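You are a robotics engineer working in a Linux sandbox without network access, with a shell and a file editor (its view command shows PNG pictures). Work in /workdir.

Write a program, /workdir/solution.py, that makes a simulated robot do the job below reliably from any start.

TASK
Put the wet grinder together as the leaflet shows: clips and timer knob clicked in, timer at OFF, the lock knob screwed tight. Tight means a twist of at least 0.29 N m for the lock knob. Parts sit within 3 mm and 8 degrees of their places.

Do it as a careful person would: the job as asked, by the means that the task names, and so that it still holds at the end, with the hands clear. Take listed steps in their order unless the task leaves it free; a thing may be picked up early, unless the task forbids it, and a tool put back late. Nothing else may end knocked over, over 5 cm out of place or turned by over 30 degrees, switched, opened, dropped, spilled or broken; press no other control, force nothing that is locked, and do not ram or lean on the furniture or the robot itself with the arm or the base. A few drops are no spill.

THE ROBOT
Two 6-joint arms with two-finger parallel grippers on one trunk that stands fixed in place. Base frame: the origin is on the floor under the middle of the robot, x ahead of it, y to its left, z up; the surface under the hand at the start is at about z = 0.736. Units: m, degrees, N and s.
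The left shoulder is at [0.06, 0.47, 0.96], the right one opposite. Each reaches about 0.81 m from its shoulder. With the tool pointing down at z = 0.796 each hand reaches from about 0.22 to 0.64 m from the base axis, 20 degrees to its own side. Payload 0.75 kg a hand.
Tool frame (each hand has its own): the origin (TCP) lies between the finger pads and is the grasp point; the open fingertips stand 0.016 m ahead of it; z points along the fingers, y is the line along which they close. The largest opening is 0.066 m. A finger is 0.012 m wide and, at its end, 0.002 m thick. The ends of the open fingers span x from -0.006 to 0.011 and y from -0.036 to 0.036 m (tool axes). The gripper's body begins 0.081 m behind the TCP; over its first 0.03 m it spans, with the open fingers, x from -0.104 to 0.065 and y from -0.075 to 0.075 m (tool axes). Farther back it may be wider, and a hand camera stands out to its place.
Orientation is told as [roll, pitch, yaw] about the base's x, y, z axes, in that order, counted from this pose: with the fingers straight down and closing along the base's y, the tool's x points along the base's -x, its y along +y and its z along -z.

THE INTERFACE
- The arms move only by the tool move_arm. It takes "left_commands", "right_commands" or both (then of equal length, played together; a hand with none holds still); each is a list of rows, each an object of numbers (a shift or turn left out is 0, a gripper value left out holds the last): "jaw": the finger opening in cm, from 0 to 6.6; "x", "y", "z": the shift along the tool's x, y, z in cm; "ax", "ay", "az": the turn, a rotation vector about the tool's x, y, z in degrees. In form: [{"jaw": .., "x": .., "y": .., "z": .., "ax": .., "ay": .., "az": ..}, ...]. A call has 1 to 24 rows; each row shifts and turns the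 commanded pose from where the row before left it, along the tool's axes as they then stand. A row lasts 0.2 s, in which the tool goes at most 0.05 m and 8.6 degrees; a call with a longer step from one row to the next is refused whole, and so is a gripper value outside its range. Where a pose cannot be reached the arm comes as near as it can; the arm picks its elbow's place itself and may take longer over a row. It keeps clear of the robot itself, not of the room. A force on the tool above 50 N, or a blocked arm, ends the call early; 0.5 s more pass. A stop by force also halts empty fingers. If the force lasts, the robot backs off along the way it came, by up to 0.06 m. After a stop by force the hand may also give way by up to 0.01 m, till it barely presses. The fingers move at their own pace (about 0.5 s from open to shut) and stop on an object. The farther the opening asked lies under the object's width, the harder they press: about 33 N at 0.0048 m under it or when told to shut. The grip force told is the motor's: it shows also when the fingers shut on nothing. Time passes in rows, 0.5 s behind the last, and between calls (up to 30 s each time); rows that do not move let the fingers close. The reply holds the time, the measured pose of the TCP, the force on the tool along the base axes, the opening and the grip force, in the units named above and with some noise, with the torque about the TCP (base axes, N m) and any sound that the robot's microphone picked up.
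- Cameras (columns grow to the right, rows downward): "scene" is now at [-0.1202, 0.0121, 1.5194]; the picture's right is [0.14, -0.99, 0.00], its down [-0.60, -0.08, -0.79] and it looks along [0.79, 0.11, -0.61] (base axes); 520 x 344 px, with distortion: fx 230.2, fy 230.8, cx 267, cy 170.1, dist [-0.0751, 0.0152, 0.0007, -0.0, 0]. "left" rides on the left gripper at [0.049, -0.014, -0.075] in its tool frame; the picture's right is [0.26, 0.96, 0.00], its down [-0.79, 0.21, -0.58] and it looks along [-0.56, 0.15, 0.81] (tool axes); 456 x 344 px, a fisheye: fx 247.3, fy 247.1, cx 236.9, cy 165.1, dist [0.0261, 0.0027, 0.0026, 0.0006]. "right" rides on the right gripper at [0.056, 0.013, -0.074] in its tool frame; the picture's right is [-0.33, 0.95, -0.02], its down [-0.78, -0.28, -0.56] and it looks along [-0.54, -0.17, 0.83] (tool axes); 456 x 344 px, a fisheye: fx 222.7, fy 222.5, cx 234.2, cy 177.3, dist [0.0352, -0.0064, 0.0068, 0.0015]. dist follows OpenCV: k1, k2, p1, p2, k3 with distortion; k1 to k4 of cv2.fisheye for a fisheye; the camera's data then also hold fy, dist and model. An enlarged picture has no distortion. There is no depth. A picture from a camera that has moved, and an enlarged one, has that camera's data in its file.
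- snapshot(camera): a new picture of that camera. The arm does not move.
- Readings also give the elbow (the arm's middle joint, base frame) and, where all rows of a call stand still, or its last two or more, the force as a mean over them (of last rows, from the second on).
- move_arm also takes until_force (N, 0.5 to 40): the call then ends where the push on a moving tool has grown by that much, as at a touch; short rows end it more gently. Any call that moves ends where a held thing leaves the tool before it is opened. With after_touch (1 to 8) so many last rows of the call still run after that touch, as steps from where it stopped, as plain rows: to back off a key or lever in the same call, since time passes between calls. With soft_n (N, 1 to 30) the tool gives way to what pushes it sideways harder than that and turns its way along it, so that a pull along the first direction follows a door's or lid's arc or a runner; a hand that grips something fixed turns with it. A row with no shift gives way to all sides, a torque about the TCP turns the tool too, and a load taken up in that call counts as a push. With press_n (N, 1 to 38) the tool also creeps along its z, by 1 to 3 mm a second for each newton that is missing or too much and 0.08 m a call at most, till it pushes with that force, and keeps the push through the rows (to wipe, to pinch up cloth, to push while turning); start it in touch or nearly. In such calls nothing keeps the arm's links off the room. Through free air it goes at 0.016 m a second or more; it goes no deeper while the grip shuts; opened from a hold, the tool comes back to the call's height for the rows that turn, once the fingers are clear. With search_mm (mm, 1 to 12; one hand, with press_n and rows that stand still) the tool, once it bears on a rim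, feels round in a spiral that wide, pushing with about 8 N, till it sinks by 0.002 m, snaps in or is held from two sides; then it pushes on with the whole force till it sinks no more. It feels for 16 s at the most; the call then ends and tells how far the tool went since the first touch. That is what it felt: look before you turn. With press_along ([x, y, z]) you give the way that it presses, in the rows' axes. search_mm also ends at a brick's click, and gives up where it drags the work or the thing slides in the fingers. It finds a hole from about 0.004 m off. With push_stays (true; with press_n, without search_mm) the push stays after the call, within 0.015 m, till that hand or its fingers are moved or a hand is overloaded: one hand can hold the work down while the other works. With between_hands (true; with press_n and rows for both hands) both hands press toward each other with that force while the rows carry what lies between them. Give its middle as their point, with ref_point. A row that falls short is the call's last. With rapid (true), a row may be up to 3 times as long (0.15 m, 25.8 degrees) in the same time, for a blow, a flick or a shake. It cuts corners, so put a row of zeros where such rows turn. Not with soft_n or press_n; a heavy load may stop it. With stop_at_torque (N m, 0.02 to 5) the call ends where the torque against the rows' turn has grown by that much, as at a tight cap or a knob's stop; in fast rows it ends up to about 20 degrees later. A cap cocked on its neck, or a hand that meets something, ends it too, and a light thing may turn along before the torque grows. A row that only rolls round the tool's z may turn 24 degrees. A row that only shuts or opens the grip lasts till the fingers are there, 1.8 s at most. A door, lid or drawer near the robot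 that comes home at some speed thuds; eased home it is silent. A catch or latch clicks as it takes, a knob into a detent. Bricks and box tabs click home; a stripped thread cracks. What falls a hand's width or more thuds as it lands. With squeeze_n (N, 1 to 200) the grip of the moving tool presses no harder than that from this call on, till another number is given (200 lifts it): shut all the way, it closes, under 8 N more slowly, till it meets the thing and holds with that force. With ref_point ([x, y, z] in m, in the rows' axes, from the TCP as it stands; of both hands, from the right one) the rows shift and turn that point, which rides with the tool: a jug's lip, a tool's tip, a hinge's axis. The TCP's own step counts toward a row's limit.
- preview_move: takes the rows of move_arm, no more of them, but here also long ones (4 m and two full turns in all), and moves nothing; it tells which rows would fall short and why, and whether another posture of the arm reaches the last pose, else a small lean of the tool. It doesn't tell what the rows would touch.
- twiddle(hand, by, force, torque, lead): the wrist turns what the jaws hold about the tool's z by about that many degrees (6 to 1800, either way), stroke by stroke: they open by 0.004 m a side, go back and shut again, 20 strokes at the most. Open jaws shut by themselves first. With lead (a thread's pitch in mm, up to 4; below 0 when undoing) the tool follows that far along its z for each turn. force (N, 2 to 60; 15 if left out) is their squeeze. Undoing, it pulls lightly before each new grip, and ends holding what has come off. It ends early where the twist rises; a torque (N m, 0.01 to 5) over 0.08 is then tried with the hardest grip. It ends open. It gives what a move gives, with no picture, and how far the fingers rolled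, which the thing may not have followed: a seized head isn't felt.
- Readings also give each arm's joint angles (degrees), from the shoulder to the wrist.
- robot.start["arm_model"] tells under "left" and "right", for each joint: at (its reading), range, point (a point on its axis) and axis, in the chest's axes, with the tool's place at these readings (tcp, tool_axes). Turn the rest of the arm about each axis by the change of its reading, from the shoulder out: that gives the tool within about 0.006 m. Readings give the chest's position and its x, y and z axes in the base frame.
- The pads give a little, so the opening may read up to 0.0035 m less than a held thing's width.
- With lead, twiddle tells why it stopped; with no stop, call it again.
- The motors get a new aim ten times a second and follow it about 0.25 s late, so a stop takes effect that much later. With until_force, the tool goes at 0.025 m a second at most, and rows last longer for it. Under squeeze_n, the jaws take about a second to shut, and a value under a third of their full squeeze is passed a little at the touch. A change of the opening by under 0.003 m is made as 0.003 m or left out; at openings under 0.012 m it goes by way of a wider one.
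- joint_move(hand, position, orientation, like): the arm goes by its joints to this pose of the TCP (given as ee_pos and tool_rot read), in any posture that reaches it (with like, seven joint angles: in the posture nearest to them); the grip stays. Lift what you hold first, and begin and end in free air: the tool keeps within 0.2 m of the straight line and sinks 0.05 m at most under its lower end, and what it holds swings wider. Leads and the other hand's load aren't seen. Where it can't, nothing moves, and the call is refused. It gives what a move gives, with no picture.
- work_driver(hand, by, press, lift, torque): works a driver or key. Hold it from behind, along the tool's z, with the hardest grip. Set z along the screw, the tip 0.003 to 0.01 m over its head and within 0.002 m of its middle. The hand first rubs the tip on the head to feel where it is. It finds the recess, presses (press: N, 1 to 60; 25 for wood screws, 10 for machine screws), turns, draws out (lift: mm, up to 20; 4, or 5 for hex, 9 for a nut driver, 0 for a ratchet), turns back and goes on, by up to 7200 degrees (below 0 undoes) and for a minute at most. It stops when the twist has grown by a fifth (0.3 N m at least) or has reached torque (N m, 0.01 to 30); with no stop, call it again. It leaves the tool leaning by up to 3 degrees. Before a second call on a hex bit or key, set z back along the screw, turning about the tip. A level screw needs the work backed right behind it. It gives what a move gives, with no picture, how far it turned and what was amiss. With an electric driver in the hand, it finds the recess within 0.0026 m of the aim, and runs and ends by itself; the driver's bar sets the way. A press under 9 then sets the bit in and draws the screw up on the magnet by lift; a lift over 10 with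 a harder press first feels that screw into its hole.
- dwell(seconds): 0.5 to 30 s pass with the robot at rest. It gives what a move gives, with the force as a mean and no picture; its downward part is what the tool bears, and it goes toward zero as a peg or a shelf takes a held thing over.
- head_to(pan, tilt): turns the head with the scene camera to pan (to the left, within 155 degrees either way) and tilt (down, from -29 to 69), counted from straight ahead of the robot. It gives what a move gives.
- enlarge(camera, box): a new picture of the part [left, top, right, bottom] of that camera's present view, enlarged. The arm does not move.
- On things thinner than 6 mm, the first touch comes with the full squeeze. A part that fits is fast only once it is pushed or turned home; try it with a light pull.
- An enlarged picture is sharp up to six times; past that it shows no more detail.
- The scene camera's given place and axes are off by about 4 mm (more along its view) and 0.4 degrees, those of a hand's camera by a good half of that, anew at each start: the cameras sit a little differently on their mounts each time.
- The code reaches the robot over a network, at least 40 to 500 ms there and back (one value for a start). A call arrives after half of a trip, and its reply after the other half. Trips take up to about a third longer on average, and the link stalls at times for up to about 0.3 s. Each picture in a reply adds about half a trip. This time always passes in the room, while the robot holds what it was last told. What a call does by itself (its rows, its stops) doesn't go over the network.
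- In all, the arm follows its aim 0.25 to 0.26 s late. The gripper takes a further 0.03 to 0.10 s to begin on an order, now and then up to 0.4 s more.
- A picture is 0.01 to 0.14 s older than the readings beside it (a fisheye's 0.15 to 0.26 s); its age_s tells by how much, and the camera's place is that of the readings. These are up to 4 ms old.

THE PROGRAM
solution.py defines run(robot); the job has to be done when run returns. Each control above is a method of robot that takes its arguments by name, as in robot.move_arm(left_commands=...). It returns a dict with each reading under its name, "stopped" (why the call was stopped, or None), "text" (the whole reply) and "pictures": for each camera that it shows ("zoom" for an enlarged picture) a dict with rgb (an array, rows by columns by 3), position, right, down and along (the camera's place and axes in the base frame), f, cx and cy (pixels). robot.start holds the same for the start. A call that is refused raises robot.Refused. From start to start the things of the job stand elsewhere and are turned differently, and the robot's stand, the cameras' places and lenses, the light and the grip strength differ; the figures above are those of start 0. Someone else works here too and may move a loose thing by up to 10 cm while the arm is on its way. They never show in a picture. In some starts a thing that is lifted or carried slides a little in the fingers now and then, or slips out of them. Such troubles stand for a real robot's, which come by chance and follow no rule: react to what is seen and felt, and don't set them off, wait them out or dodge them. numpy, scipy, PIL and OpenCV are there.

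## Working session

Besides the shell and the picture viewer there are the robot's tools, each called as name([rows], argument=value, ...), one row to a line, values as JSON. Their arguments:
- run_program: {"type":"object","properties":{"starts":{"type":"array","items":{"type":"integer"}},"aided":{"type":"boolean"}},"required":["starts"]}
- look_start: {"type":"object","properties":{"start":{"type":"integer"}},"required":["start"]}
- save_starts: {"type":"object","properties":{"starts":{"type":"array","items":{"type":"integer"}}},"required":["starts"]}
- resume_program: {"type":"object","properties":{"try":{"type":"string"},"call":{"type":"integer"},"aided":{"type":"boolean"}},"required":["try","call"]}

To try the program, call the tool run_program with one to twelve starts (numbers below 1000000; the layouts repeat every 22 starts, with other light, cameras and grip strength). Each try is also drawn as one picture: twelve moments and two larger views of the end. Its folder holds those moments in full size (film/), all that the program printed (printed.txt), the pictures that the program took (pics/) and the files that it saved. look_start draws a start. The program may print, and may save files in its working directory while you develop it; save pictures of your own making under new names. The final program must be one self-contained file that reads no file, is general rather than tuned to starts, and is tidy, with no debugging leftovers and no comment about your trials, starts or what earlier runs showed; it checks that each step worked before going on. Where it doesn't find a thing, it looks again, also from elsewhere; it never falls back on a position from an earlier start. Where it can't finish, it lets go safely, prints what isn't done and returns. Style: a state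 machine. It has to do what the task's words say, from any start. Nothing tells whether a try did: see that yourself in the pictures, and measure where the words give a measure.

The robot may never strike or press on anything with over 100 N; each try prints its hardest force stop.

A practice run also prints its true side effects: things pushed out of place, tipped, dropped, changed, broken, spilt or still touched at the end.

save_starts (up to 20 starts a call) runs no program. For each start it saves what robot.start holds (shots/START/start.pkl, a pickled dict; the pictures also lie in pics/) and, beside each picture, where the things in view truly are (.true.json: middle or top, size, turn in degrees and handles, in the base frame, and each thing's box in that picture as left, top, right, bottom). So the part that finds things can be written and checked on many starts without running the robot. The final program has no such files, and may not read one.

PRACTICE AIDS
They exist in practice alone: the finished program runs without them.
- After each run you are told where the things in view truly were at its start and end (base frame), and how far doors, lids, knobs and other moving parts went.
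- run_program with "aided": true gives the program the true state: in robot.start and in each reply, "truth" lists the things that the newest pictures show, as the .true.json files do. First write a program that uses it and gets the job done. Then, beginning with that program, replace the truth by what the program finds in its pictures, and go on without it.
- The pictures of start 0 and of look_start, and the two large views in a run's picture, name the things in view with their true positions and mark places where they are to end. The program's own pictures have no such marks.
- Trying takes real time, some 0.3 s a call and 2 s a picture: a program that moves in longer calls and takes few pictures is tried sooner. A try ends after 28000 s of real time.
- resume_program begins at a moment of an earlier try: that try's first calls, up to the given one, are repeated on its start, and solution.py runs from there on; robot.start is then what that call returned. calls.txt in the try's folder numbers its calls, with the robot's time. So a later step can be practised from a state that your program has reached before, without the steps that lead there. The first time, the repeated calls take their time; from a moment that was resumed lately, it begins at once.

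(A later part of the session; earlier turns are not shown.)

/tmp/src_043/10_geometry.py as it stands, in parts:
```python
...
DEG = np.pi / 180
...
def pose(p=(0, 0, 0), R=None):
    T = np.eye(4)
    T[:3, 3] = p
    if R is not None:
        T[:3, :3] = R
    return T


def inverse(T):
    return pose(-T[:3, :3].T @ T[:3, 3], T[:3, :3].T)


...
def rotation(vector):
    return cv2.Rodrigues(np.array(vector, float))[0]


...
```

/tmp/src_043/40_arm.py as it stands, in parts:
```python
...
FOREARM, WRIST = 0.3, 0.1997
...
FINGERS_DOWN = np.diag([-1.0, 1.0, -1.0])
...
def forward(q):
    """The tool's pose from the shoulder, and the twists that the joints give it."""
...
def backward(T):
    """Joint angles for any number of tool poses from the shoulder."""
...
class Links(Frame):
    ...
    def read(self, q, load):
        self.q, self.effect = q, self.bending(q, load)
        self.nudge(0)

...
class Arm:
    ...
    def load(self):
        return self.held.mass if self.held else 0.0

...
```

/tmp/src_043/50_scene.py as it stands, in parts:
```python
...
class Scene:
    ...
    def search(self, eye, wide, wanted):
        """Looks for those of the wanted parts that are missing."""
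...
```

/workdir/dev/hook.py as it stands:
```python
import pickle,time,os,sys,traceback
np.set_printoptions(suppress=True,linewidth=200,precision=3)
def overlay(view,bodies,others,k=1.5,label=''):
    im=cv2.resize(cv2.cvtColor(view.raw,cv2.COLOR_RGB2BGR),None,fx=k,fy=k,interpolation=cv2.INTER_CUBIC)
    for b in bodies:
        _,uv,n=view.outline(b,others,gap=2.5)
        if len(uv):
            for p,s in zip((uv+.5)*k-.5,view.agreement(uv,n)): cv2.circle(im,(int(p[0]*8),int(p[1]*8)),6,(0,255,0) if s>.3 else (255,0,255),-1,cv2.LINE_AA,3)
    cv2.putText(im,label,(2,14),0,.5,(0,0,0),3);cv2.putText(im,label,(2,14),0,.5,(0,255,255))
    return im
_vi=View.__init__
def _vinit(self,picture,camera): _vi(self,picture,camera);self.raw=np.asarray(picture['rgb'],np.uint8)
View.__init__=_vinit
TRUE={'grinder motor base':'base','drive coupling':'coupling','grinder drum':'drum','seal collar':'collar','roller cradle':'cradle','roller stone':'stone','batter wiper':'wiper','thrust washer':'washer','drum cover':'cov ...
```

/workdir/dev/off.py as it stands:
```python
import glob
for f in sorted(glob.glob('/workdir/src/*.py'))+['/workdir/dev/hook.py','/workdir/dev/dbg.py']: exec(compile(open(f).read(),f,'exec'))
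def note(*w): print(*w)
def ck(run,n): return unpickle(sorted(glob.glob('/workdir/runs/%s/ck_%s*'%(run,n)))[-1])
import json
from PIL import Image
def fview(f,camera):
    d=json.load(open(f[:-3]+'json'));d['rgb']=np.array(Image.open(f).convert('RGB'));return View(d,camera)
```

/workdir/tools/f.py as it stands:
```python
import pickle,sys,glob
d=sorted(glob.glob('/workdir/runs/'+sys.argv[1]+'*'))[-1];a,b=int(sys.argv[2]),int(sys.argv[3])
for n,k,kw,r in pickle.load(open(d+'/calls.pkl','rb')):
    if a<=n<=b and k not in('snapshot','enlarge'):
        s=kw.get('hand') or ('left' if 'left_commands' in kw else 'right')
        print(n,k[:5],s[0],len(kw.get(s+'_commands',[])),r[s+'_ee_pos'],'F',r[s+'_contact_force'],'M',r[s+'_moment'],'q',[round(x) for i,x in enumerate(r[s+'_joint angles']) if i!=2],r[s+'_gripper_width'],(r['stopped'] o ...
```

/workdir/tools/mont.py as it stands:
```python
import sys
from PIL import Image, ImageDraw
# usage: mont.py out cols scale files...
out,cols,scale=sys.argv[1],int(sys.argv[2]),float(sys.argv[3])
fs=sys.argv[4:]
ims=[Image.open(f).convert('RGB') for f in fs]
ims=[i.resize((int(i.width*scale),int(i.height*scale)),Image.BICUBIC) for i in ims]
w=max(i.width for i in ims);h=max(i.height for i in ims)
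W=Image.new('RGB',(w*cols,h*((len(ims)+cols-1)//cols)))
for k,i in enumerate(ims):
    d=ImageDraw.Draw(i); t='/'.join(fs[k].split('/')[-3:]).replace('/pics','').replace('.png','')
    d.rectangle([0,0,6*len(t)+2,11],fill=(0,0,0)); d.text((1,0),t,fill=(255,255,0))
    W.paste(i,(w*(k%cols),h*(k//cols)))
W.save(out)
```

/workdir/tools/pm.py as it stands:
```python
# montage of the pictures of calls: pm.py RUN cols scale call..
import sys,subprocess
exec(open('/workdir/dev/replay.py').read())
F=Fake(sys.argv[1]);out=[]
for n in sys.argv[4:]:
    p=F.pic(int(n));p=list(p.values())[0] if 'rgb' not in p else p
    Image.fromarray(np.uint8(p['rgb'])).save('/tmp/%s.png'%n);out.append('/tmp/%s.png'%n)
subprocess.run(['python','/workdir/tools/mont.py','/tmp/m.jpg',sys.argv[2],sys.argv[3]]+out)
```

```bash
cd /workdir && grep -v "width\|press \|look\|at grip\|== choose\|== pick\|== carry\|== release\|== tick\|== insert\|== align" runs/043_start8/log.txt | awk '/SKIP/{print;exit} {print}' | cut -c1-140 | head -130
```

```text
0 0s == survey coupling cpu 1
12 5s == calibrate coupling cpu 10
30 45s == pull_base coupling cpu 13
40 65s force [10.6, 3.7, -1.3] [-31.8, 36.3, 84.3, -37.8, 40.8, 73.1]
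42 66s pulled left [-24.5, -5.1, 0.0] [-21.7, -1.5, -0.0] [-0.8, -1.4, 0.0] -8.3
43 70s force [21.7, -0.2, -1.6] [-33.7, 36.3, 84.6, -39.1, 50.5, 88.9]
45 72s pulled left [-45.9, -9.2, 0.0] [-49.7, -12.0, -0.0] [0.685, -0.497, 0.0] -9.2
46 76s force [14.0, 4.3, -2.8] [-37.2, 36.1, 84.8, -37.8, 58.4, 102.0]
48 77s pulled left [-50.0, -10.0, 0.0] [-52.3, -11.9, -0.0] [1.7, 0.0, 0.0] -9.3
51 81s == pull_base coupling cpu 17
51 81s plan coupling left 1.1 35.0 False 0.0
53 89s TROUBLE the coupling is not where it was
53 89s == recover coupling cpu 21
57 98s == find coupling cpu 21
64 98s plan coupling right 1.3 34.9 False 0.0
71 117s align [1.7, 3.2, -2.1, -0.0, -0.4, 0.1] [-0.846, 0.041, 0.24, -0.238, 0.055, 0.181]
75 123s insert 0 [-0.0, 0.7, -6.9] [1.9, 2.7, 4.4]
76 126s insert 0 [-0.4, -0.8, -1.4] [-0.1, 0.7, 12.0]
80 131s seated coupling True [0.014, -0.373, -0.12, -0.145, 0.078, 0.476]
80 131s plan drum left 0.288 9.9 False 0.0
99 183s align [-2.7, -0.8, -1.5, 2.2, 1.8, -0.3] [0.0, -0.2, 2.3, 0.4, -0.6, -0.2]
102 192s insert 0 [-0.2, 0.4, -7.2] [24.9, -27.2, -8.0]
103 196s insert 0 [1.6, -0.3, 0.9] [2.8, -4.0, 5.5]
106 199s seated drum True [2.2, -0.8, 0.0, 0.5, 0.5, 0.2]
112 205s plan collar right 1.5 34.9 False 0.0
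120 224s align [2.9, 2.1, 0.5, -0.1, 1.3, 0.3] [-0.0, -0.1, 0.0, -0.3, 1.9, -0.2]
124 230s insert 0 [-0.1, -1.2, -9.1] [2.9, 8.1, 6.0]
125 232s insert 0 [0.804, 0.092, -0.571] [3.8, 11.2, 14.7]
129 236s seated collar True [-0.28, 0.254, 0.001, 0.095, 0.015, -0.19]
129 236s plan cradle right 1.3 35.2 False 0.0
138 257s align [1.0, -3.1, -4.3, 0.2, 0.2, -0.4] [-0.221, 0.094, -0.613, -0.264, 0.198, 0.116]
142 264s insert 0 [-0.4, -0.1, -7.8] [4.6, 6.0, 6.1]
143 266s insert 0 [0.3, 0.9, 0.1] [9.4, 11.9, 14.0]
147 270s seated cradle True [0.9, 1.4, 0.1, 0.1, -0.2, -0.8]
147 270s plan stone right 15.1 21.8 False -15.0
147 270s == turn_cradle stone cpu 42
147 270s stroke left -15.0 -15.0 0.13
158 299s turned -17.3
158 299s plan stone right 15.9 21.8 False 0.0
169 332s align [-0.1, 2.0, -45.9, -0.7, 0.7, 0.2] [0.039, -0.044, -0.427, -0.07, 0.573, 0.109]
171 334s align [2.3, -0.3, 1.4, 0.1, 0.4, -0.2] [0.008, -0.013, -0.496, -0.017, 0.298, -0.073]
173 340s TROUBLE the right arm was stopped: stopped in row 8 (right hand): the force on the tool passed its limit at 50 N (the readings are 
173 340s == recover stone cpu 55
175 340s align [1.6, 3.9, 14.3, 0.8, -0.6, 0.2] [-0.046, -0.055, -0.386, -0.124, 0.222, 0.07]
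178 344s align [-0.2, -0.1, 2.3, 0.1, 0.4, -0.4] [-0.004, -0.014, -0.48, -0.009, 0.386, -0.029]
179 347s insert 0 [-1.1, -1.1, -2.9] [8.7, 15.6, -0.3]
180 348s insert 0 [-1.5, -0.6, -5.6] [21.9, 35.2, -4.2]
184 352s seated stone True [0.713, 0.405, 0.051, 0.0, -0.054, 0.117]
184 352s plan stone right 14.4 19.2 False 165.0
184 352s == turn_cradle stone cpu 63
184 352s stroke left 165.0 165.0 0.116
198 385s turned -28.6
198 385s plan stone right 11.8 19.1 False 0.0
209 412s TROUBLE the right arm was stopped: stopped in row 13 (right hand): the force on the tool passed its limit at 50 N (the readings are
209 412s == recover stone cpu 71
212 416s TROUBLE the right arm was stopped: stopped in row 5 (right hand): the force on the tool passed its limit at 50 N (the readings are 
212 416s == recover stone cpu 71
215 420s TROUBLE the right arm was stopped: stopped in row 3 (right hand): the force on the tool passed its limit at 50 N (the readings are 
215 420s == recover stone cpu 72
218 424s TROUBLE the right arm was stopped: stopped in row 4 (right hand): the force on the tool passed its limit at 50 N (the readings are 
218 424s == recover stone cpu 73
219 424s == put_back stone cpu 74
219 424s == set_aside stone cpu 74
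227 437s plan stone right 14.2 19.2 False 0.0
237 467s align [2.0, 0.7, -44.1, -1.3, 0.5, -0.1] [-0.222, -0.022, 0.177, -0.083, 0.294, -0.181]
239 470s align [-3.9, 1.0, 1.0, -0.3, 0.2, 0.3] [-0.323, -0.044, 0.117, -0.111, 0.222, -0.106]
243 478s insert 0 [0.1, -1.5, -11.4] [1.5, 3.6, 1.0]
244 479s insert 0 [1.3, -0.3, -7.4] [21.7, 35.8, -4.7]
248 483s seated stone True [-1.8, -0.5, -0.0, 0.0, -0.1, -0.2]
248 483s plan clip right 14.6 60.6 True 0.0
253 498s == set_aside clip cpu 89
261 514s plan clip left 4.1 58.0 False 0.0
265 529s TROUBLE the left arm was stopped: stopped in row 16 (left hand): the force on the tool passed its limit at 50 N (the readings are f
265 529s == recover clip cpu 91
270 536s plan clip left 5.1 58.0 False 0.0
271 543s TROUBLE the left arm was stopped: stopped in row 16 (left hand): the force on the tool passed its limit at 50 N (the readings are f
271 543s == recover clip cpu 94
276 550s plan clip left 6.1 58.0 False 0.0
277 558s TROUBLE the left arm was stopped: stopped in row 17 (left hand): the force on the tool passed its limit at 50 N (the readings are f
277 558s == recover clip cpu 97
282 565s plan clip left 7.1 58.0 False 0.0
283 573s TROUBLE the left arm was stopped: stopped in row 17 (left hand): the force on the tool passed its limit at 50 N (the readings are f
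283 573s == recover clip cpu 100
288 580s plan clip left 8.0 58.0 False 0.0
289 588s TROUBLE the left arm was stopped: stopped in row 16 (left hand): the force on the tool passed its limit at 50 N (the readings are f
289 588s == recover clip cpu 105
294 596s == finish clip cpu 106
294 596s SKIP clip
```

```bash
cd /workdir && python tools/f.py 043_start8 205 219 | cut -c1-150; python tools/f.py 043_start8 262 272 | cut -c1-150; python tools/rows.py 043_start8 271 | cut -c1-150; cat tools/rows.py | head -20
```

```text
205 move_ r 2 [0.5102, -0.0958, 0.7887] F [-12.4, -10.7, 3.8] M [0.12, -0.14, -0.01] q [38, 48, 70, 7, 46, -62] 0.0657 
206 move_ r 2 [0.512, -0.0935, 0.793] F [11.9, 9.8, -6.7] M [-0.11, 0.01, 0.05] q [38, 47, 70, 7, 46, -62] 0.0657 
207 move_ r 1 [0.5119, -0.0934, 0.7929] F [17.3, 13.9, 0.7] M [-0.12, 0.44, 0.04] q [38, 47, 70, 7, 46, -61] 0.0558 
208 move_ r 4 [0.5125, -0.0943, 0.8271] F [-21.0, -16.2, -4.6] M [0.28, -0.25, -0.01] q [38, 48, 61, 5, 59, -59] 0.0558 
209 move_ r 24 [0.5136, -0.0985, 0.9813] F [10.4, 8.8, 0.3] M [-0.22, 0.38, -0.01] q [38, 48, 30, 3, 93, -55] 0.0558 row 13 (right hand): the force on
211 joint r 0 [0.5133, -0.0987, 0.9792] F [18.2, 14.2, 1.0] M [-0.23, 0.37, 0.01] q [38, 48, 31, 3, 93, -55] 0.0558 
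212 move_ r 19 [0.5146, -0.099, 0.9957] F [-8.9, -6.8, -5.2] M [-0.05, -0.02, -0.06] q [38, 48, 27, 3, 95, -54] 0.0558 row 5 (right hand): the force o
214 joint r 0 [0.5145, -0.1001, 0.9931] F [2.6, 2.3, -7.7] M [-0.02, 0.14, 0.05] q [38, 48, 28, 3, 95, -54] 0.0558 
215 move_ r 19 [0.5144, -0.0995, 0.9855] F [-3.1, -2.3, -4.1] M [-0.08, 0.05, -0.03] q [38, 48, 29, 3, 94, -54] 0.0558 row 3 (right hand): the force o
217 joint r 0 [0.5141, -0.0997, 0.9833] F [-15.7, -12.3, -14.6] M [0.16, -0.29, -0.02] q [38, 48, 30, 3, 94, -54] 0.0558 
218 move_ r 19 [0.517, -0.1001, 0.9918] F [0.4, 1.1, -1.1] M [0.23, -0.27, -0.07] q [38, 48, 28, 3, 94, -54] 0.0558 row 4 (right hand): the force on t
262 move_ r 24 [0.3402, -0.3528, 1.0548] F [12.4, 5.4, 3.5] M [0.24, -0.35, 0.04] q [26, -16, 108, -6, 80, -32] 0.0322 
263 move_ r 10 [0.2488, -0.445, 1.0808] F [10.0, 2.3, 5.5] M [0.05, -0.43, 0.04] q [10, -32, 115, -2, 96, 12] 0.0322 
264 joint r 0 [0.2489, -0.445, 1.0802] F [-3.2, 0.6, 0.6] M [0.01, 0.2, 0.01] q [10, -32, 115, -2, 96, 12] 0.0322 
265 move_ l 16 [0.3192, 0.0706, 0.9251] F [8.4, -27.3, 3.9] M [-0.13, -0.05, 0.21] q [72, 56, 45, -46, 119, 135] 0.0394 row 16 (left hand): the force 
266 move_ l 1 [0.3191, 0.0708, 0.9249] F [9.2, -29.1, 4.4] M [-0.01, -0.1, 0.25] q [72, 56, 45, -46, 119, 135] 0.0465 
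267 joint l 0 [0.3192, 0.0708, 0.9249] F [3.7, -10.4, 1.4] M [-0.11, 0.04, 0.1] q [72, 56, 45, -46, 119, 135] 0.0465 
268 move_ l 17 [0.255, 0.4379, 1.0776] F [10.5, -4.1, 9.0] M [0.17, 0.36, 0.05] q [11, -31, 115, -2, 95, 12] 0.0465 
269 joint l 0 [0.2547, 0.4386, 1.0771] F [7.3, -2.8, 5.1] M [-0.09, -0.25, 0.01] q [11, -31, 115, -2, 95, 11] 0.0465 
271 move_ l 16 [0.3193, 0.07, 0.9251] F [6.9, -23.7, 3.8] M [-0.33, -0.06, -0.05] q [72, 56, 43, -46, 120, 135] 0.0394 row 16 (left hand): the force o
272 move_ l 1 [0.319, 0.0706, 0.9261] F [-5.3, 15.1, 0.4] M [-0.42, -0.15, -0.2] q [72, 56, 43, -46, 120, 134] 0.0465 
271 from [-10.9 -30.7 115.3   1.8  95.4 -11.2] [0.2547, 0.4386, 1.0771] [7.3, -2.8, 5.1]
   1 [-13.5 -26.7 111.7   3.4  96.4 -15.8] [0.269 0.432 1.082]
   2 [-18.4 -20.1 106.4   6.4  98.2 -24.7] [0.291 0.416 1.084]
   3 [-24.5 -11.9  99.9  10.  100.3 -35.6] [0.317 0.39  1.082]
   4 [-30.4  -4.   93.5  13.6 102.4 -46.2] [0.34  0.359 1.076]
   5 [-36.1   3.6  87.4  17.  104.3 -56.4] [0.357 0.324 1.066]
   6 [-41.4  10.8  81.7  20.3 106.2 -65.9] [0.367 0.288 1.053]
   7 [-46.4  17.6  76.3  23.3 108.  -75. ] [0.372 0.251 1.038]
   8 [-51.3  24.1  71.1  26.2 109.6 -83.7] [0.371 0.215 1.021]
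   9 [-55.9  30.4  66.   29.1 111.3 -92. ] [0.365 0.18  1.002]
   10 [ -60.4   36.5   61.2   31.8  112.9 -100.1] [0.354 0.147 0.981]
   11 [ -64.8   42.4   56.4   34.5  114.4 -108.1] [0.339 0.117 0.96 ]
   12 [ -69.2   48.2   51.8   37.1  115.9 -115.8] [0.321 0.09  0.937]
   13 [ -73.4   54.    47.2   39.7  117.4 -123.4] [0.298 0.066 0.914]
   14 [ -76.7   58.5   43.6   41.7  118.5 -129.4] [0.279 0.05  0.895]
   15 [ -78.4   60.7   41.9   42.7  119.1 -132.4] [0.269 0.043 0.886]
   16 [ -78.4   60.7   41.9   42.7  119.1 -132.4] [0.269 0.043 0.886]
 to [ -72.1   56.1   43.3   45.6  119.8 -134.7] [0.3193, 0.07, 0.9251] [6.9, -23.7, 3.8] row 16 (left hand): the force on the tool passed 
# aim joint angles per row of a call: rows.py RUN CALL
import sys
exec(open('/workdir/dev/off.py').read())
L=pickle.load(open('/workdir/runs/%s/calls.pkl'%sys.argv[1],'rb'));aim={};prev=None
for n,k,kw,r in L:
    if k=='joint_move': aim[kw['hand']]=pose(kw['position'],Rotation.from_euler('xyz',kw['orientation'],degrees=True).as_matrix()@FINGERS_DOWN)
    if k=='move_arm':
        s='left' if 'left_commands' in kw else 'right';sg=1 if s=='left' else -1;root=pose((.06,sg*.47,.96));show=str(n) in sys.argv[2:]
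        Q=lambda r:np.array(r[s+'_joint angles'])[[0,1,3,4,5,6]]*[-sg,1,1,-sg,1,-sg]
        if show: print(n,'from',Q(prev),prev[s+'_ee_pos'],prev[s+'_contact_force'])
        m=re.search(r'row (\d+)',r['stopped'] or '')
        for i,w in enumerate(kw[s+'_commands']):
            if s not in aim: break
            aim[s]=aim[s]@pose([w.get(c,0)/100 for c in 'xyz'],rotation(np.radians([w.get('a'+c,0) for c in 'xyz'])))
            if show and (not m or i<=int(m[1])): print('  ',i+1,np.degrees(backward(inverse(root)@aim[s])).round(1),aim[s][:3,3].round(3))
        if show: print(' to',Q(r),r[s+'_ee_pos'],r[s+'_contact_force'],(r['stopped'] or '')[11:60])
    if 'left_ee_pos' in r: prev=r
```

```bash
cd /workdir; python tools/pm.py 043_start8 3 0.8 57 58 270
```

```text
(no output)
```

View /tmp/m.jpg

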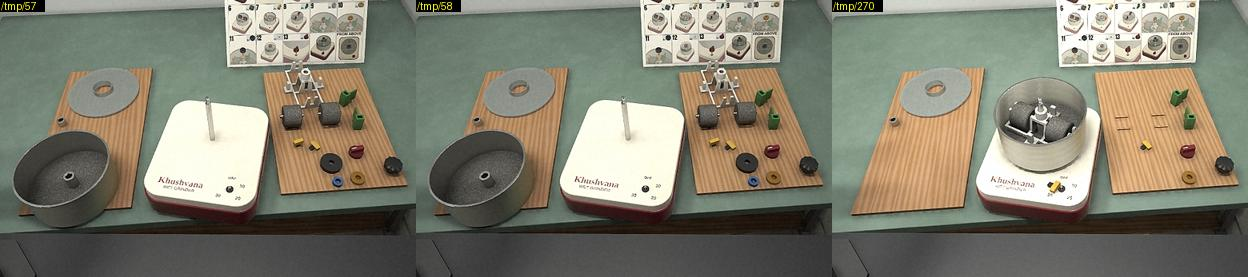

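```bash
cd /workdir && cat > dev/fric.py <<'E'
exec(open('/workdir/dev/off.py').read())
import sys
def calls(run):
    L=pickle.load(open(run+'/calls.pkl','rb'));aim={};prev=None
    st={}
    for l in open(run+'/log.txt'):
        w=l.split()
        if w[2]=='==': st[int(w[0])]=(w[3],w[4])
    ks=np.array(sorted(st))
    for n,k,kw,r in L:
        if k=='joint_move': aim[kw['hand']]=pose(kw['position'],Rotation.from_euler('xyz',kw['orientation'],degrees=True).as_matrix()@FINGERS_DOWN)
        if k=='move_arm':
            s='left' if 'left_commands' in kw else 'right';sg=1 if s=='left' else -1;root=pose((.06,sg*.47,.96))
            Q=lambda r:np.radians(r[s+'_joint angles'])[[0,1,3,4,5,6]]*[-sg,1,1,-sg,1,-sg]
            A=[backward(inverse(root)@aim[s])]
            for w in kw[s+'_commands']:
                aim[s]=aim[s]@pose([w.get(c,0)/100 for c in 'xyz'],rotation(np.radians([w.get('a'+c,0) for c in 'xyz'])))
                A.append(backward(inverse(root)@aim[s]))
            m=re.search(r'row (\d+)',r['stopped'] or '')
            q=Q(r);W=np.r_[r[s+'_contact_force'],r[s+'_moment']]
            yield dict(n=n,s=s,A=np.array(A),q0=Q(prev),q=q,W=W,tau=W@forward(q)[1],stop=r['stopped'],row=int(m[1]) if m else None,state=st[ks[ks<n][-1]])
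        if 'left_ee_pos' in r: prev=r
if __name__=='__main__':
  for run in sorted(glob.glob('/workdir/runs/%s_*'%sys.argv[1])):
    C=list(calls(run));o=run.split('/')[-1]
    for s in('left','right'):
        T=np.array([np.abs(c['tau']) for c in C if c['s']==s and c['state'][0]=='pick' and c['state'][1] not in('drum','stone') and len(c['A'])>2 and c['q'][1]>.3])
        o+=' %s %s'%(s,np.percentile(T,80,axis=0).round(2))
    print(o)
    for c in C:
        if c['stop']:
            k=c['row'] or len(c['A'])-1;A=c['A']/DEG
            print('    ',c['n'],c['s'][0],*c['state'],'row',c['row'],len(A)-1,'aim',A[max(k-1,0)][[1,2,4]].round(0),'d',(A[max(k-1,1)]-A[max(k-2,0)])[[0,1,2,4]].round(1),'block' if 'block' in c['stop'] else '')
E
python dev/fric.py 043
```

```text
043_start1 left [0.63 4.13 2.96 0.19 1.59 0.08] right [1.1  3.79 4.27 0.46 2.63 0.05]
     69 r pull_base coupling row 10 10 aim [33. 86. 23.] d [ 0.2 -0.  -0.   0. ] block
     86 r pull_base coupling row 10 10 aim [33. 86. 23.] d [ 0.2 -0.  -0.   0. ] block
     128 l align drum row 15 22 aim [33. 40. 79.] d [-0.   1.7  0.4 -0.9] 
     137 l insert drum row 9 10 aim [38. 41. 74.] d [-0.   0.   0.6 -0.6] 
     193 r align stone row 7 7 aim [45. 40. 90.] d [-0.  -0.2  1.6 -1.4] 
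043_start10 left [1.75 2.11 3.54 0.26 2.37 0.09] right [0.72 3.04 2.76 0.53 2.16 0.05]
     160 r carry stone row 15 15 aim [39. 39. 96.] d [ 0.  -0.7  3.  -2.3] 
     445 r screw lock row 19 21 aim [32. 55. 91.] d [ 0.  -0.1  0.2 -0.1] 
     460 r screw lock row 21 21 aim [23. 69. 80.] d [ 0.2 -0.2  0.3 -0.4] 
     475 r screw lock row 19 21 aim [19. 76. 79.] d [ 0.2 -0.3  0.6 -0.6] 
     502 r screw lock row 20 21 aim [16. 81. 76.] d [ 0.3 -0.3  0.4 -0.5] 
043_start11 left [2.17 4.29 3.86 1.05 3.37 0.07] right [0.68 3.97 4.32 0.55 2.28 0.07]
     603 l recover lock row 5 17 aim [25. 60. 79.] d [ 3.  -4.5  4.2  1.3] 
     648 l recover lock row 3 16 aim [32. 62. 82.] d [-0.  -1.3 -3.9  5.2] 
043_start2 left [0.51 4.51 4.61 0.21 3.45 0.07] right [0.74 3.73 3.99 0.35 2.57 0.05]
043_start22 left [1.26 3.68 3.91 0.83 3.4  0.07] right [0.81 3.76 4.69 0.41 3.45 0.06]
     48 l pull_base coupling row 20 22 aim [54. 53. 69.] d [-0.2  0.  -0.   0.5] 
     52 l pull_base coupling row 10 16 aim [53. 52. 70.] d [-0.3 -0.  -0.   0.2] 
     86 l pull_base coupling row 12 12 aim [40. 74. 42.] d [-0.2 -0.  -0.   0.3] block
     90 l pull_base coupling row 10 11 aim [40. 74. 43.] d [-0.3 -0.  -0.   0.2] block
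     107 l pull_base coupling row 10 10 aim [36. 81. 27.] d [-0.2 -0.  -0.   0.1] block
     111 l pull_base coupling row 9 9 aim [36. 81. 25.] d [-0.3 -0.  -0.  -0.2] block
043_start3 left [2.36 3.48 3.72 1.32 2.57 0.04] right [1.04 2.96 3.66 0.42 2.41 0.08]
     48 l pull_base coupling row 14 16 aim [39. 76. 54.] d [-0.3 -0.  -0.   0.2] block
     52 l pull_base coupling row 12 12 aim [39. 75. 55.] d [-0.3 -0.  -0.   0.1] block
     72 l pull_base coupling row 12 12 aim [30. 92. 25.] d [-0.3 -0.  -0.   0. ] block
     92 l pull_base coupling row 11 11 aim [30. 93. 19.] d [-0.5 -0.  -0.  -0.2] block
043_start4 left [0.93 4.13 3.34 0.4  1.96 0.05] right [0.83 3.91 3.86 0.47 2.65 0.08]
     285 r click clip row 2 2 aim [46. 58. 83.] d [ 0.   0.3  0.2 -0. ] 
     296 r click clip row 2 2 aim [44. 60. 80.] d [-0.   0.4  0.2 -0.2] 
     335 l click clip row 2 2 aim [48. 54. 86.] d [-0.  -1.9  1.9 -0.6] 
043_start6 left [0.55 3.17 3.31 0.91 2.22 0.06] right [1.38 3.68 3.79 0.5  3.04 0.05]
     130 r carry stone row 6 6 aim [40. 39. 91.] d [ 0.  -0.6  2.8 -2.3] 
     154 r carry stone row 3 4 aim [40. 41. 67.] d [ 0.  -0.8  5.  -4.1] 
043_start7 left [0.47 4.55 4.39 0.13 1.37 0.05] right [1.07 3.42 3.61 0.37 2.6  0.08]
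043_start8 left [2.3  3.74 6.45 0.92 4.54 0.08] right [1.34 3.21 3.93 0.62 3.1  0.05]
     173 r align stone row 8 8 aim [46. 38. 77.] d [ 0.  -0.2  1.6 -1.4] 
     209 r carry stone row 13 24 aim [42. 27. 95.] d [-0.  -0.7  0.   0.7] 
     212 r carry stone row 5 19 aim [41. 28. 94.] d [ 0.6  0.   0.  -0.1] 
     215 r carry stone row 3 19 aim [41. 28. 94.] d [-0.3 -1.8  0.4 -0.6] 
     218 r carry stone row 4 19 aim [41. 27. 94.] d [-0.3 -1.8 -0.  -1.1] 
     265 l pick clip row 16 16 aim [ 61.  42. 119.] d [-1.7  2.3 -1.8  0.6] 
     271 l pick clip row 16 16 aim [ 61.  42. 119.] d [-1.6  2.2 -1.8  0.6] 
     277 l pick clip row 17 17 aim [ 61.  43. 119.] d [ 0.   1.2  1.7 -1.5] 
     283 l pick clip row 17 17 aim [ 61.  43. 119.] d [ 0.   1.2  1.6 -1.5] 
     289 l pick clip row 16 16 aim [ 61.  42. 119.] d [-1.7  2.3 -1.8  0.6] 
```

```bash
cd /workdir && cat > /tmp/a.py <<'E'
__name__='x';exec(open('/workdir/dev/fric.py').read())
for run in ('043_start8','043_start2','043_start10','043_start7'):
  for s in ('left','right'):
    C=[c for c in calls('/workdir/runs/'+run) if c['s']==s and not c['stop'] and c['state'][0] in('pick','carry','align','calibrate','recover','find') and c['state'][1] not in('drum','stone') and len(c['A'])>3]
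    Y=np.array([c['W'][:3] for c in C]).ravel();o=[]
    for name in('full','pinv','damp.02','damp.05'):
        X=[]
        for c in C:
            q=c['q'];J=forward(q)[1];e=(c['A'][-1]-q)/DEG
            P={'full':lambda:np.linalg.inv(J.T)[:3],'pinv':lambda:np.linalg.pinv(J[:3].T)}.get(name,lambda:(np.linalg.solve(J@J.T+float(name[4:])**2*np.eye(6),J))[:3])()
            X.append(np.c_[(P*e)[:,[0,1,2,4]],P[:,1],P[:,1]*np.sin(q[1]+.2),P[:,1]*np.sin(q[1]+q[2]),P[:,2],P[:,2]*np.sin(q[1]+q[2]),P[:,4]])
        X=np.vstack(X);k=np.linalg.lstsq(X,Y,rcond=None)[0];o.append('%s %.1f %s'%(name,(X@k-Y).std(),k[:4].round(1)))
    print(run,s,len(C),Y.std().round(1),*o)
E
python /tmp/a.py
```

```text
043_start8 left 39 8.1 full 5.7 [-0.4 -1.1 -2.   2.3] pinv 5.4 [-1.  -1.8 -6.  -5. ] damp.02 5.7 [-0.4 -1.1 -2.   2.3] damp.05 5.6 [-0.5 -1.4 -2.3  2.2]
043_start8 right 62 7.4 full 5.8 [-0.4 -1.5 -0.3  0.8] pinv 4.9 [-0.8 -1.8 -4.7 -5.2] damp.02 5.8 [-0.4 -1.5 -0.3  0.8] damp.05 5.6 [-0.4 -1.8 -0.4  0.7]
043_start2 left 17 6.9 full 3.9 [-0.6 -1.6 -3.1  1.3] pinv 3.3 [-1.  -2.  -9.  -8.1] damp.02 3.8 [-0.6 -1.6 -3.2  1.3] damp.05 3.7 [-0.7 -1.8 -3.6  1.4]
043_start2 right 58 7.8 full 6.9 [-0.3 -0.9 -0.5  1.1] pinv 5.5 [-0.6 -2.1 -6.3 -5.2] damp.02 6.8 [-0.3 -1.  -0.6  1.1] damp.05 6.6 [-0.3 -1.4 -1.1  0.8]
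043_start10 left 16 9.6 full 4.8 [-0.4 -2.4 -0.4  0.6] pinv 4.1 [-0.5 -1.7 -6.2 -4.5] damp.02 4.8 [-0.4 -2.5 -0.4  0.8] damp.05 4.9 [-0.3 -2.9 -0.7  1.6]
043_start10 right 68 6.1 full 4.5 [-0.5 -1.3 -1.2 -1.2] pinv 4.4 [-0.5 -2.  -4.4 -1.8] damp.02 4.5 [-0.5 -1.4 -1.3 -1.2] damp.05 4.4 [-0.5 -1.5 -1.6 -1.3]
043_start7 left 22 8.3 full 4.3 [-0.8 -1.  -1.7  1.2] pinv 3.2 [-0.5 -2.4 -8.2 -2.2] damp.02 4.1 [-0.8 -1.1 -1.9  1. ] damp.05 3.3 [-0.8 -1.5 -2.6  0.3]
043_start7 right 74 7.9 full 5.9 [-0.7 -1.4 -1.3  3. ] pinv 5.7 [-1.4 -2.3 -7.2 -7.3] damp.02 5.9 [-0.7 -1.6 -1.4  3. ] damp.05 6.1 [-0.8 -2.1 -1.7  2.7]
```

```bash
cd /workdir && cat > /tmp/a.py <<'E'
__name__='x';exec(open('/workdir/dev/fric.py').read())
def tau(c):
    T,J=forward(c['q']);Jw=J[:3]+np.cross(J[3:].T,-WRIST*T[:3,2]).T
    return c['W'][:3]@Jw
for run in sorted(glob.glob('/workdir/runs/043*')):
  CC=list(calls(run))
  for s in ('left','right'):
    C=[c for c in CC if c['s']==s and not c['stop'] and c['state'][0] in('pick','carry','align','calibrate','find','release','turn_cradle') and c['state'][1] not in('drum','stone') and len(c['A'])>3 and c['q'][1]>.35]
    t=np.array([tau(c)[:3] for c in C]);d=np.array([c['A'][-1]-c['A'][-4] for c in C])/DEG;e=np.array([c['A'][-1]-c['q'] for c in C])/DEG
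    f=lambda j,sg:np.percentile(sg*t[sg*d[:,j]>1,j],[10,50,90]).round(1) if (sg*d[:,j]>1).any() else ''
    print(run[-7:],s[0],len(C),'t2',f(1,1),f(1,-1),'t3',f(2,1),f(2,-1),'k',[np.polyfit(e[:,j],t[:,j],1)[0].round(1).item() for j in(1,2)],[np.corrcoef(e[:,j],t[:,j])[0,1].round(2).item() for j in (1,2)])
E
python /tmp/a.py
```

```text
_start1 l 15 t2 [-2.5 -2.  -1.6] [-5.1 -4.5 -3.7] t3 [-1.7 -1.6  0.4] [-2.6 -2.3 -1.3] k [-2.5, -2.0] [-0.98, -0.57]
_start1 r 78 t2 [-2.7 -2.3 -1.7] [-5.  -4.  -3.5] t3 [-2.3 -2.  -1.8] [-2.7 -2.4 -0.1] k [-2.5, -1.6] [-0.96, -0.54]
start10 l 12 t2 [-3.2 -2.3 -1.7] [-5.6 -4.  -3.9] t3 [-1.3 -0.8 -0.3] [-2.2 -1.6 -0.7] k [-2.5, -0.4] [-0.94, -0.25]
start10 r 53 t2 [-2.8 -2.2 -1.7] [-4.5 -3.9 -3.2] t3 [-2.2 -1.8 -1.5] [-2.5 -2.4 -2.1] k [-2.3, -1.8] [-0.95, -0.51]
start11 l 74 t2 [-2.7 -2.4 -2. ] [-4.8 -4.2 -3.7] t3 [-2.2 -1.8 -0.9] [-2.8 -1.9 -0.7] k [-2.3, -0.4] [-0.94, -0.18]
start11 r 80 t2 [-2.8 -2.3 -1.7] [-4.8 -4.1 -3.6] t3 [-2.4 -2.2 -1.6] [-3.  -2.1 -0.8] k [-2.4, -1.5] [-0.95, -0.5]
_start2 l 10 t2 [-3.  -2.5 -1.9] [-5.8 -4.9 -4.1] t3 [-1.4 -1.4 -1.4] [-2.5 -2.4 -1.6] k [-2.6, -4.2] [-0.97, -0.73]
_start2 r 73 t2 [-2.8 -2.3 -1.7] [-4.4 -3.8 -3.4] t3 [-2.2 -1.9 -1.4] [-2.8 -2.4 -0.6] k [-2.2, -1.2] [-0.93, -0.48]
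start22 l 45 t2 [-2.9 -2.6 -1.6] [-5.3 -4.6 -4.2] t3 [-2.1 -1.8 -0.9] [-2.6 -2.  -1. ] k [-2.5, -1.4] [-0.97, -0.47]
start22 r 52 t2 [-2.7 -2.2 -1.8] [-4.4 -4.2 -3.6] t3 [-2.2 -1.9 -1.5] [-2.7 -2.1 -1.1] k [-2.5, -2.6] [-0.98, -0.72]
_start3 l 66 t2 [-2.9 -2.1 -1.7] [-4.4 -4.  -3.1] t3 [-2.4 -2.  -1.4] [-2.9 -2.3 -1.7] k [-2.3, -1.7] [-0.94, -0.61]
_start3 r 47 t2 [-2.7 -2.2 -1.8] [-4.5 -4.  -3.4] t3 [-1.9 -1.6 -1.4] [-2.3 -1.6 -0.7] k [-2.5, -1.8] [-0.97, -0.6]
_start4 l 16 t2 [-2.8 -2.5 -1.9] [-5.6 -4.8 -4. ] t3 [-1.8 -1.5 -1.2] [-2.4 -2.1 -1. ] k [-2.5, -1.7] [-0.98, -0.43]
_start4 r 66 t2 [-2.9 -2.5 -1.8] [-4.5 -4.3 -3.8] t3 [-2.2 -2.1 -1.2] [-2.9 -2.5 -1.5] k [-2.4, -1.8] [-0.97, -0.5]
_start6 l 16 t2 [-2.6 -2.3 -2.1] [-5.2 -4.5 -4.1] t3 [-1.8 -1.5 -0.7] [-2.8 -2.4 -1.9] k [-2.5, -1.8] [-0.97, -0.57]
_start6 r 59 t2 [-2.8 -2.5 -1.9] [-5.  -4.6 -4.2] t3 [-2.1 -1.8 -0.9] [-2.5 -2.3 -1.3] k [-2.5, -1.7] [-0.98, -0.55]
_start7 l 12 t2 [-2.3 -2.1 -1.9] [-5.1 -4.2 -4.2] t3 [-2.2 -2.2 -1.8] [-3.2 -2.9 -0.7] k [-2.6, -2.6] [-0.98, -0.78]
_start7 r 64 t2 [-2.8 -2.4 -1.8] [-4.7 -4.4 -3.4] t3 [-2.1 -1.9 -1.6] [-2.7 -1.9  0.8] k [-2.5, -1.8] [-0.97, -0.56]
_start8 l 29 t2 [-3.  -2.4 -1.6] [-5.5 -3.7 -3.5] t3 [-2.4 -2.2 -1.7] [-3.  -2.8 -1.7] k [-2.4, -2.7] [-0.94, -0.75]
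_start8 r 57 t2 [-2.9 -2.4 -2. ] [-4.7 -4.2 -3.9] t3 [-2.  -1.6 -0.2] [-2.6 -1.6  0.3] k [-2.3, -0.8] [-0.93, -0.38]
```

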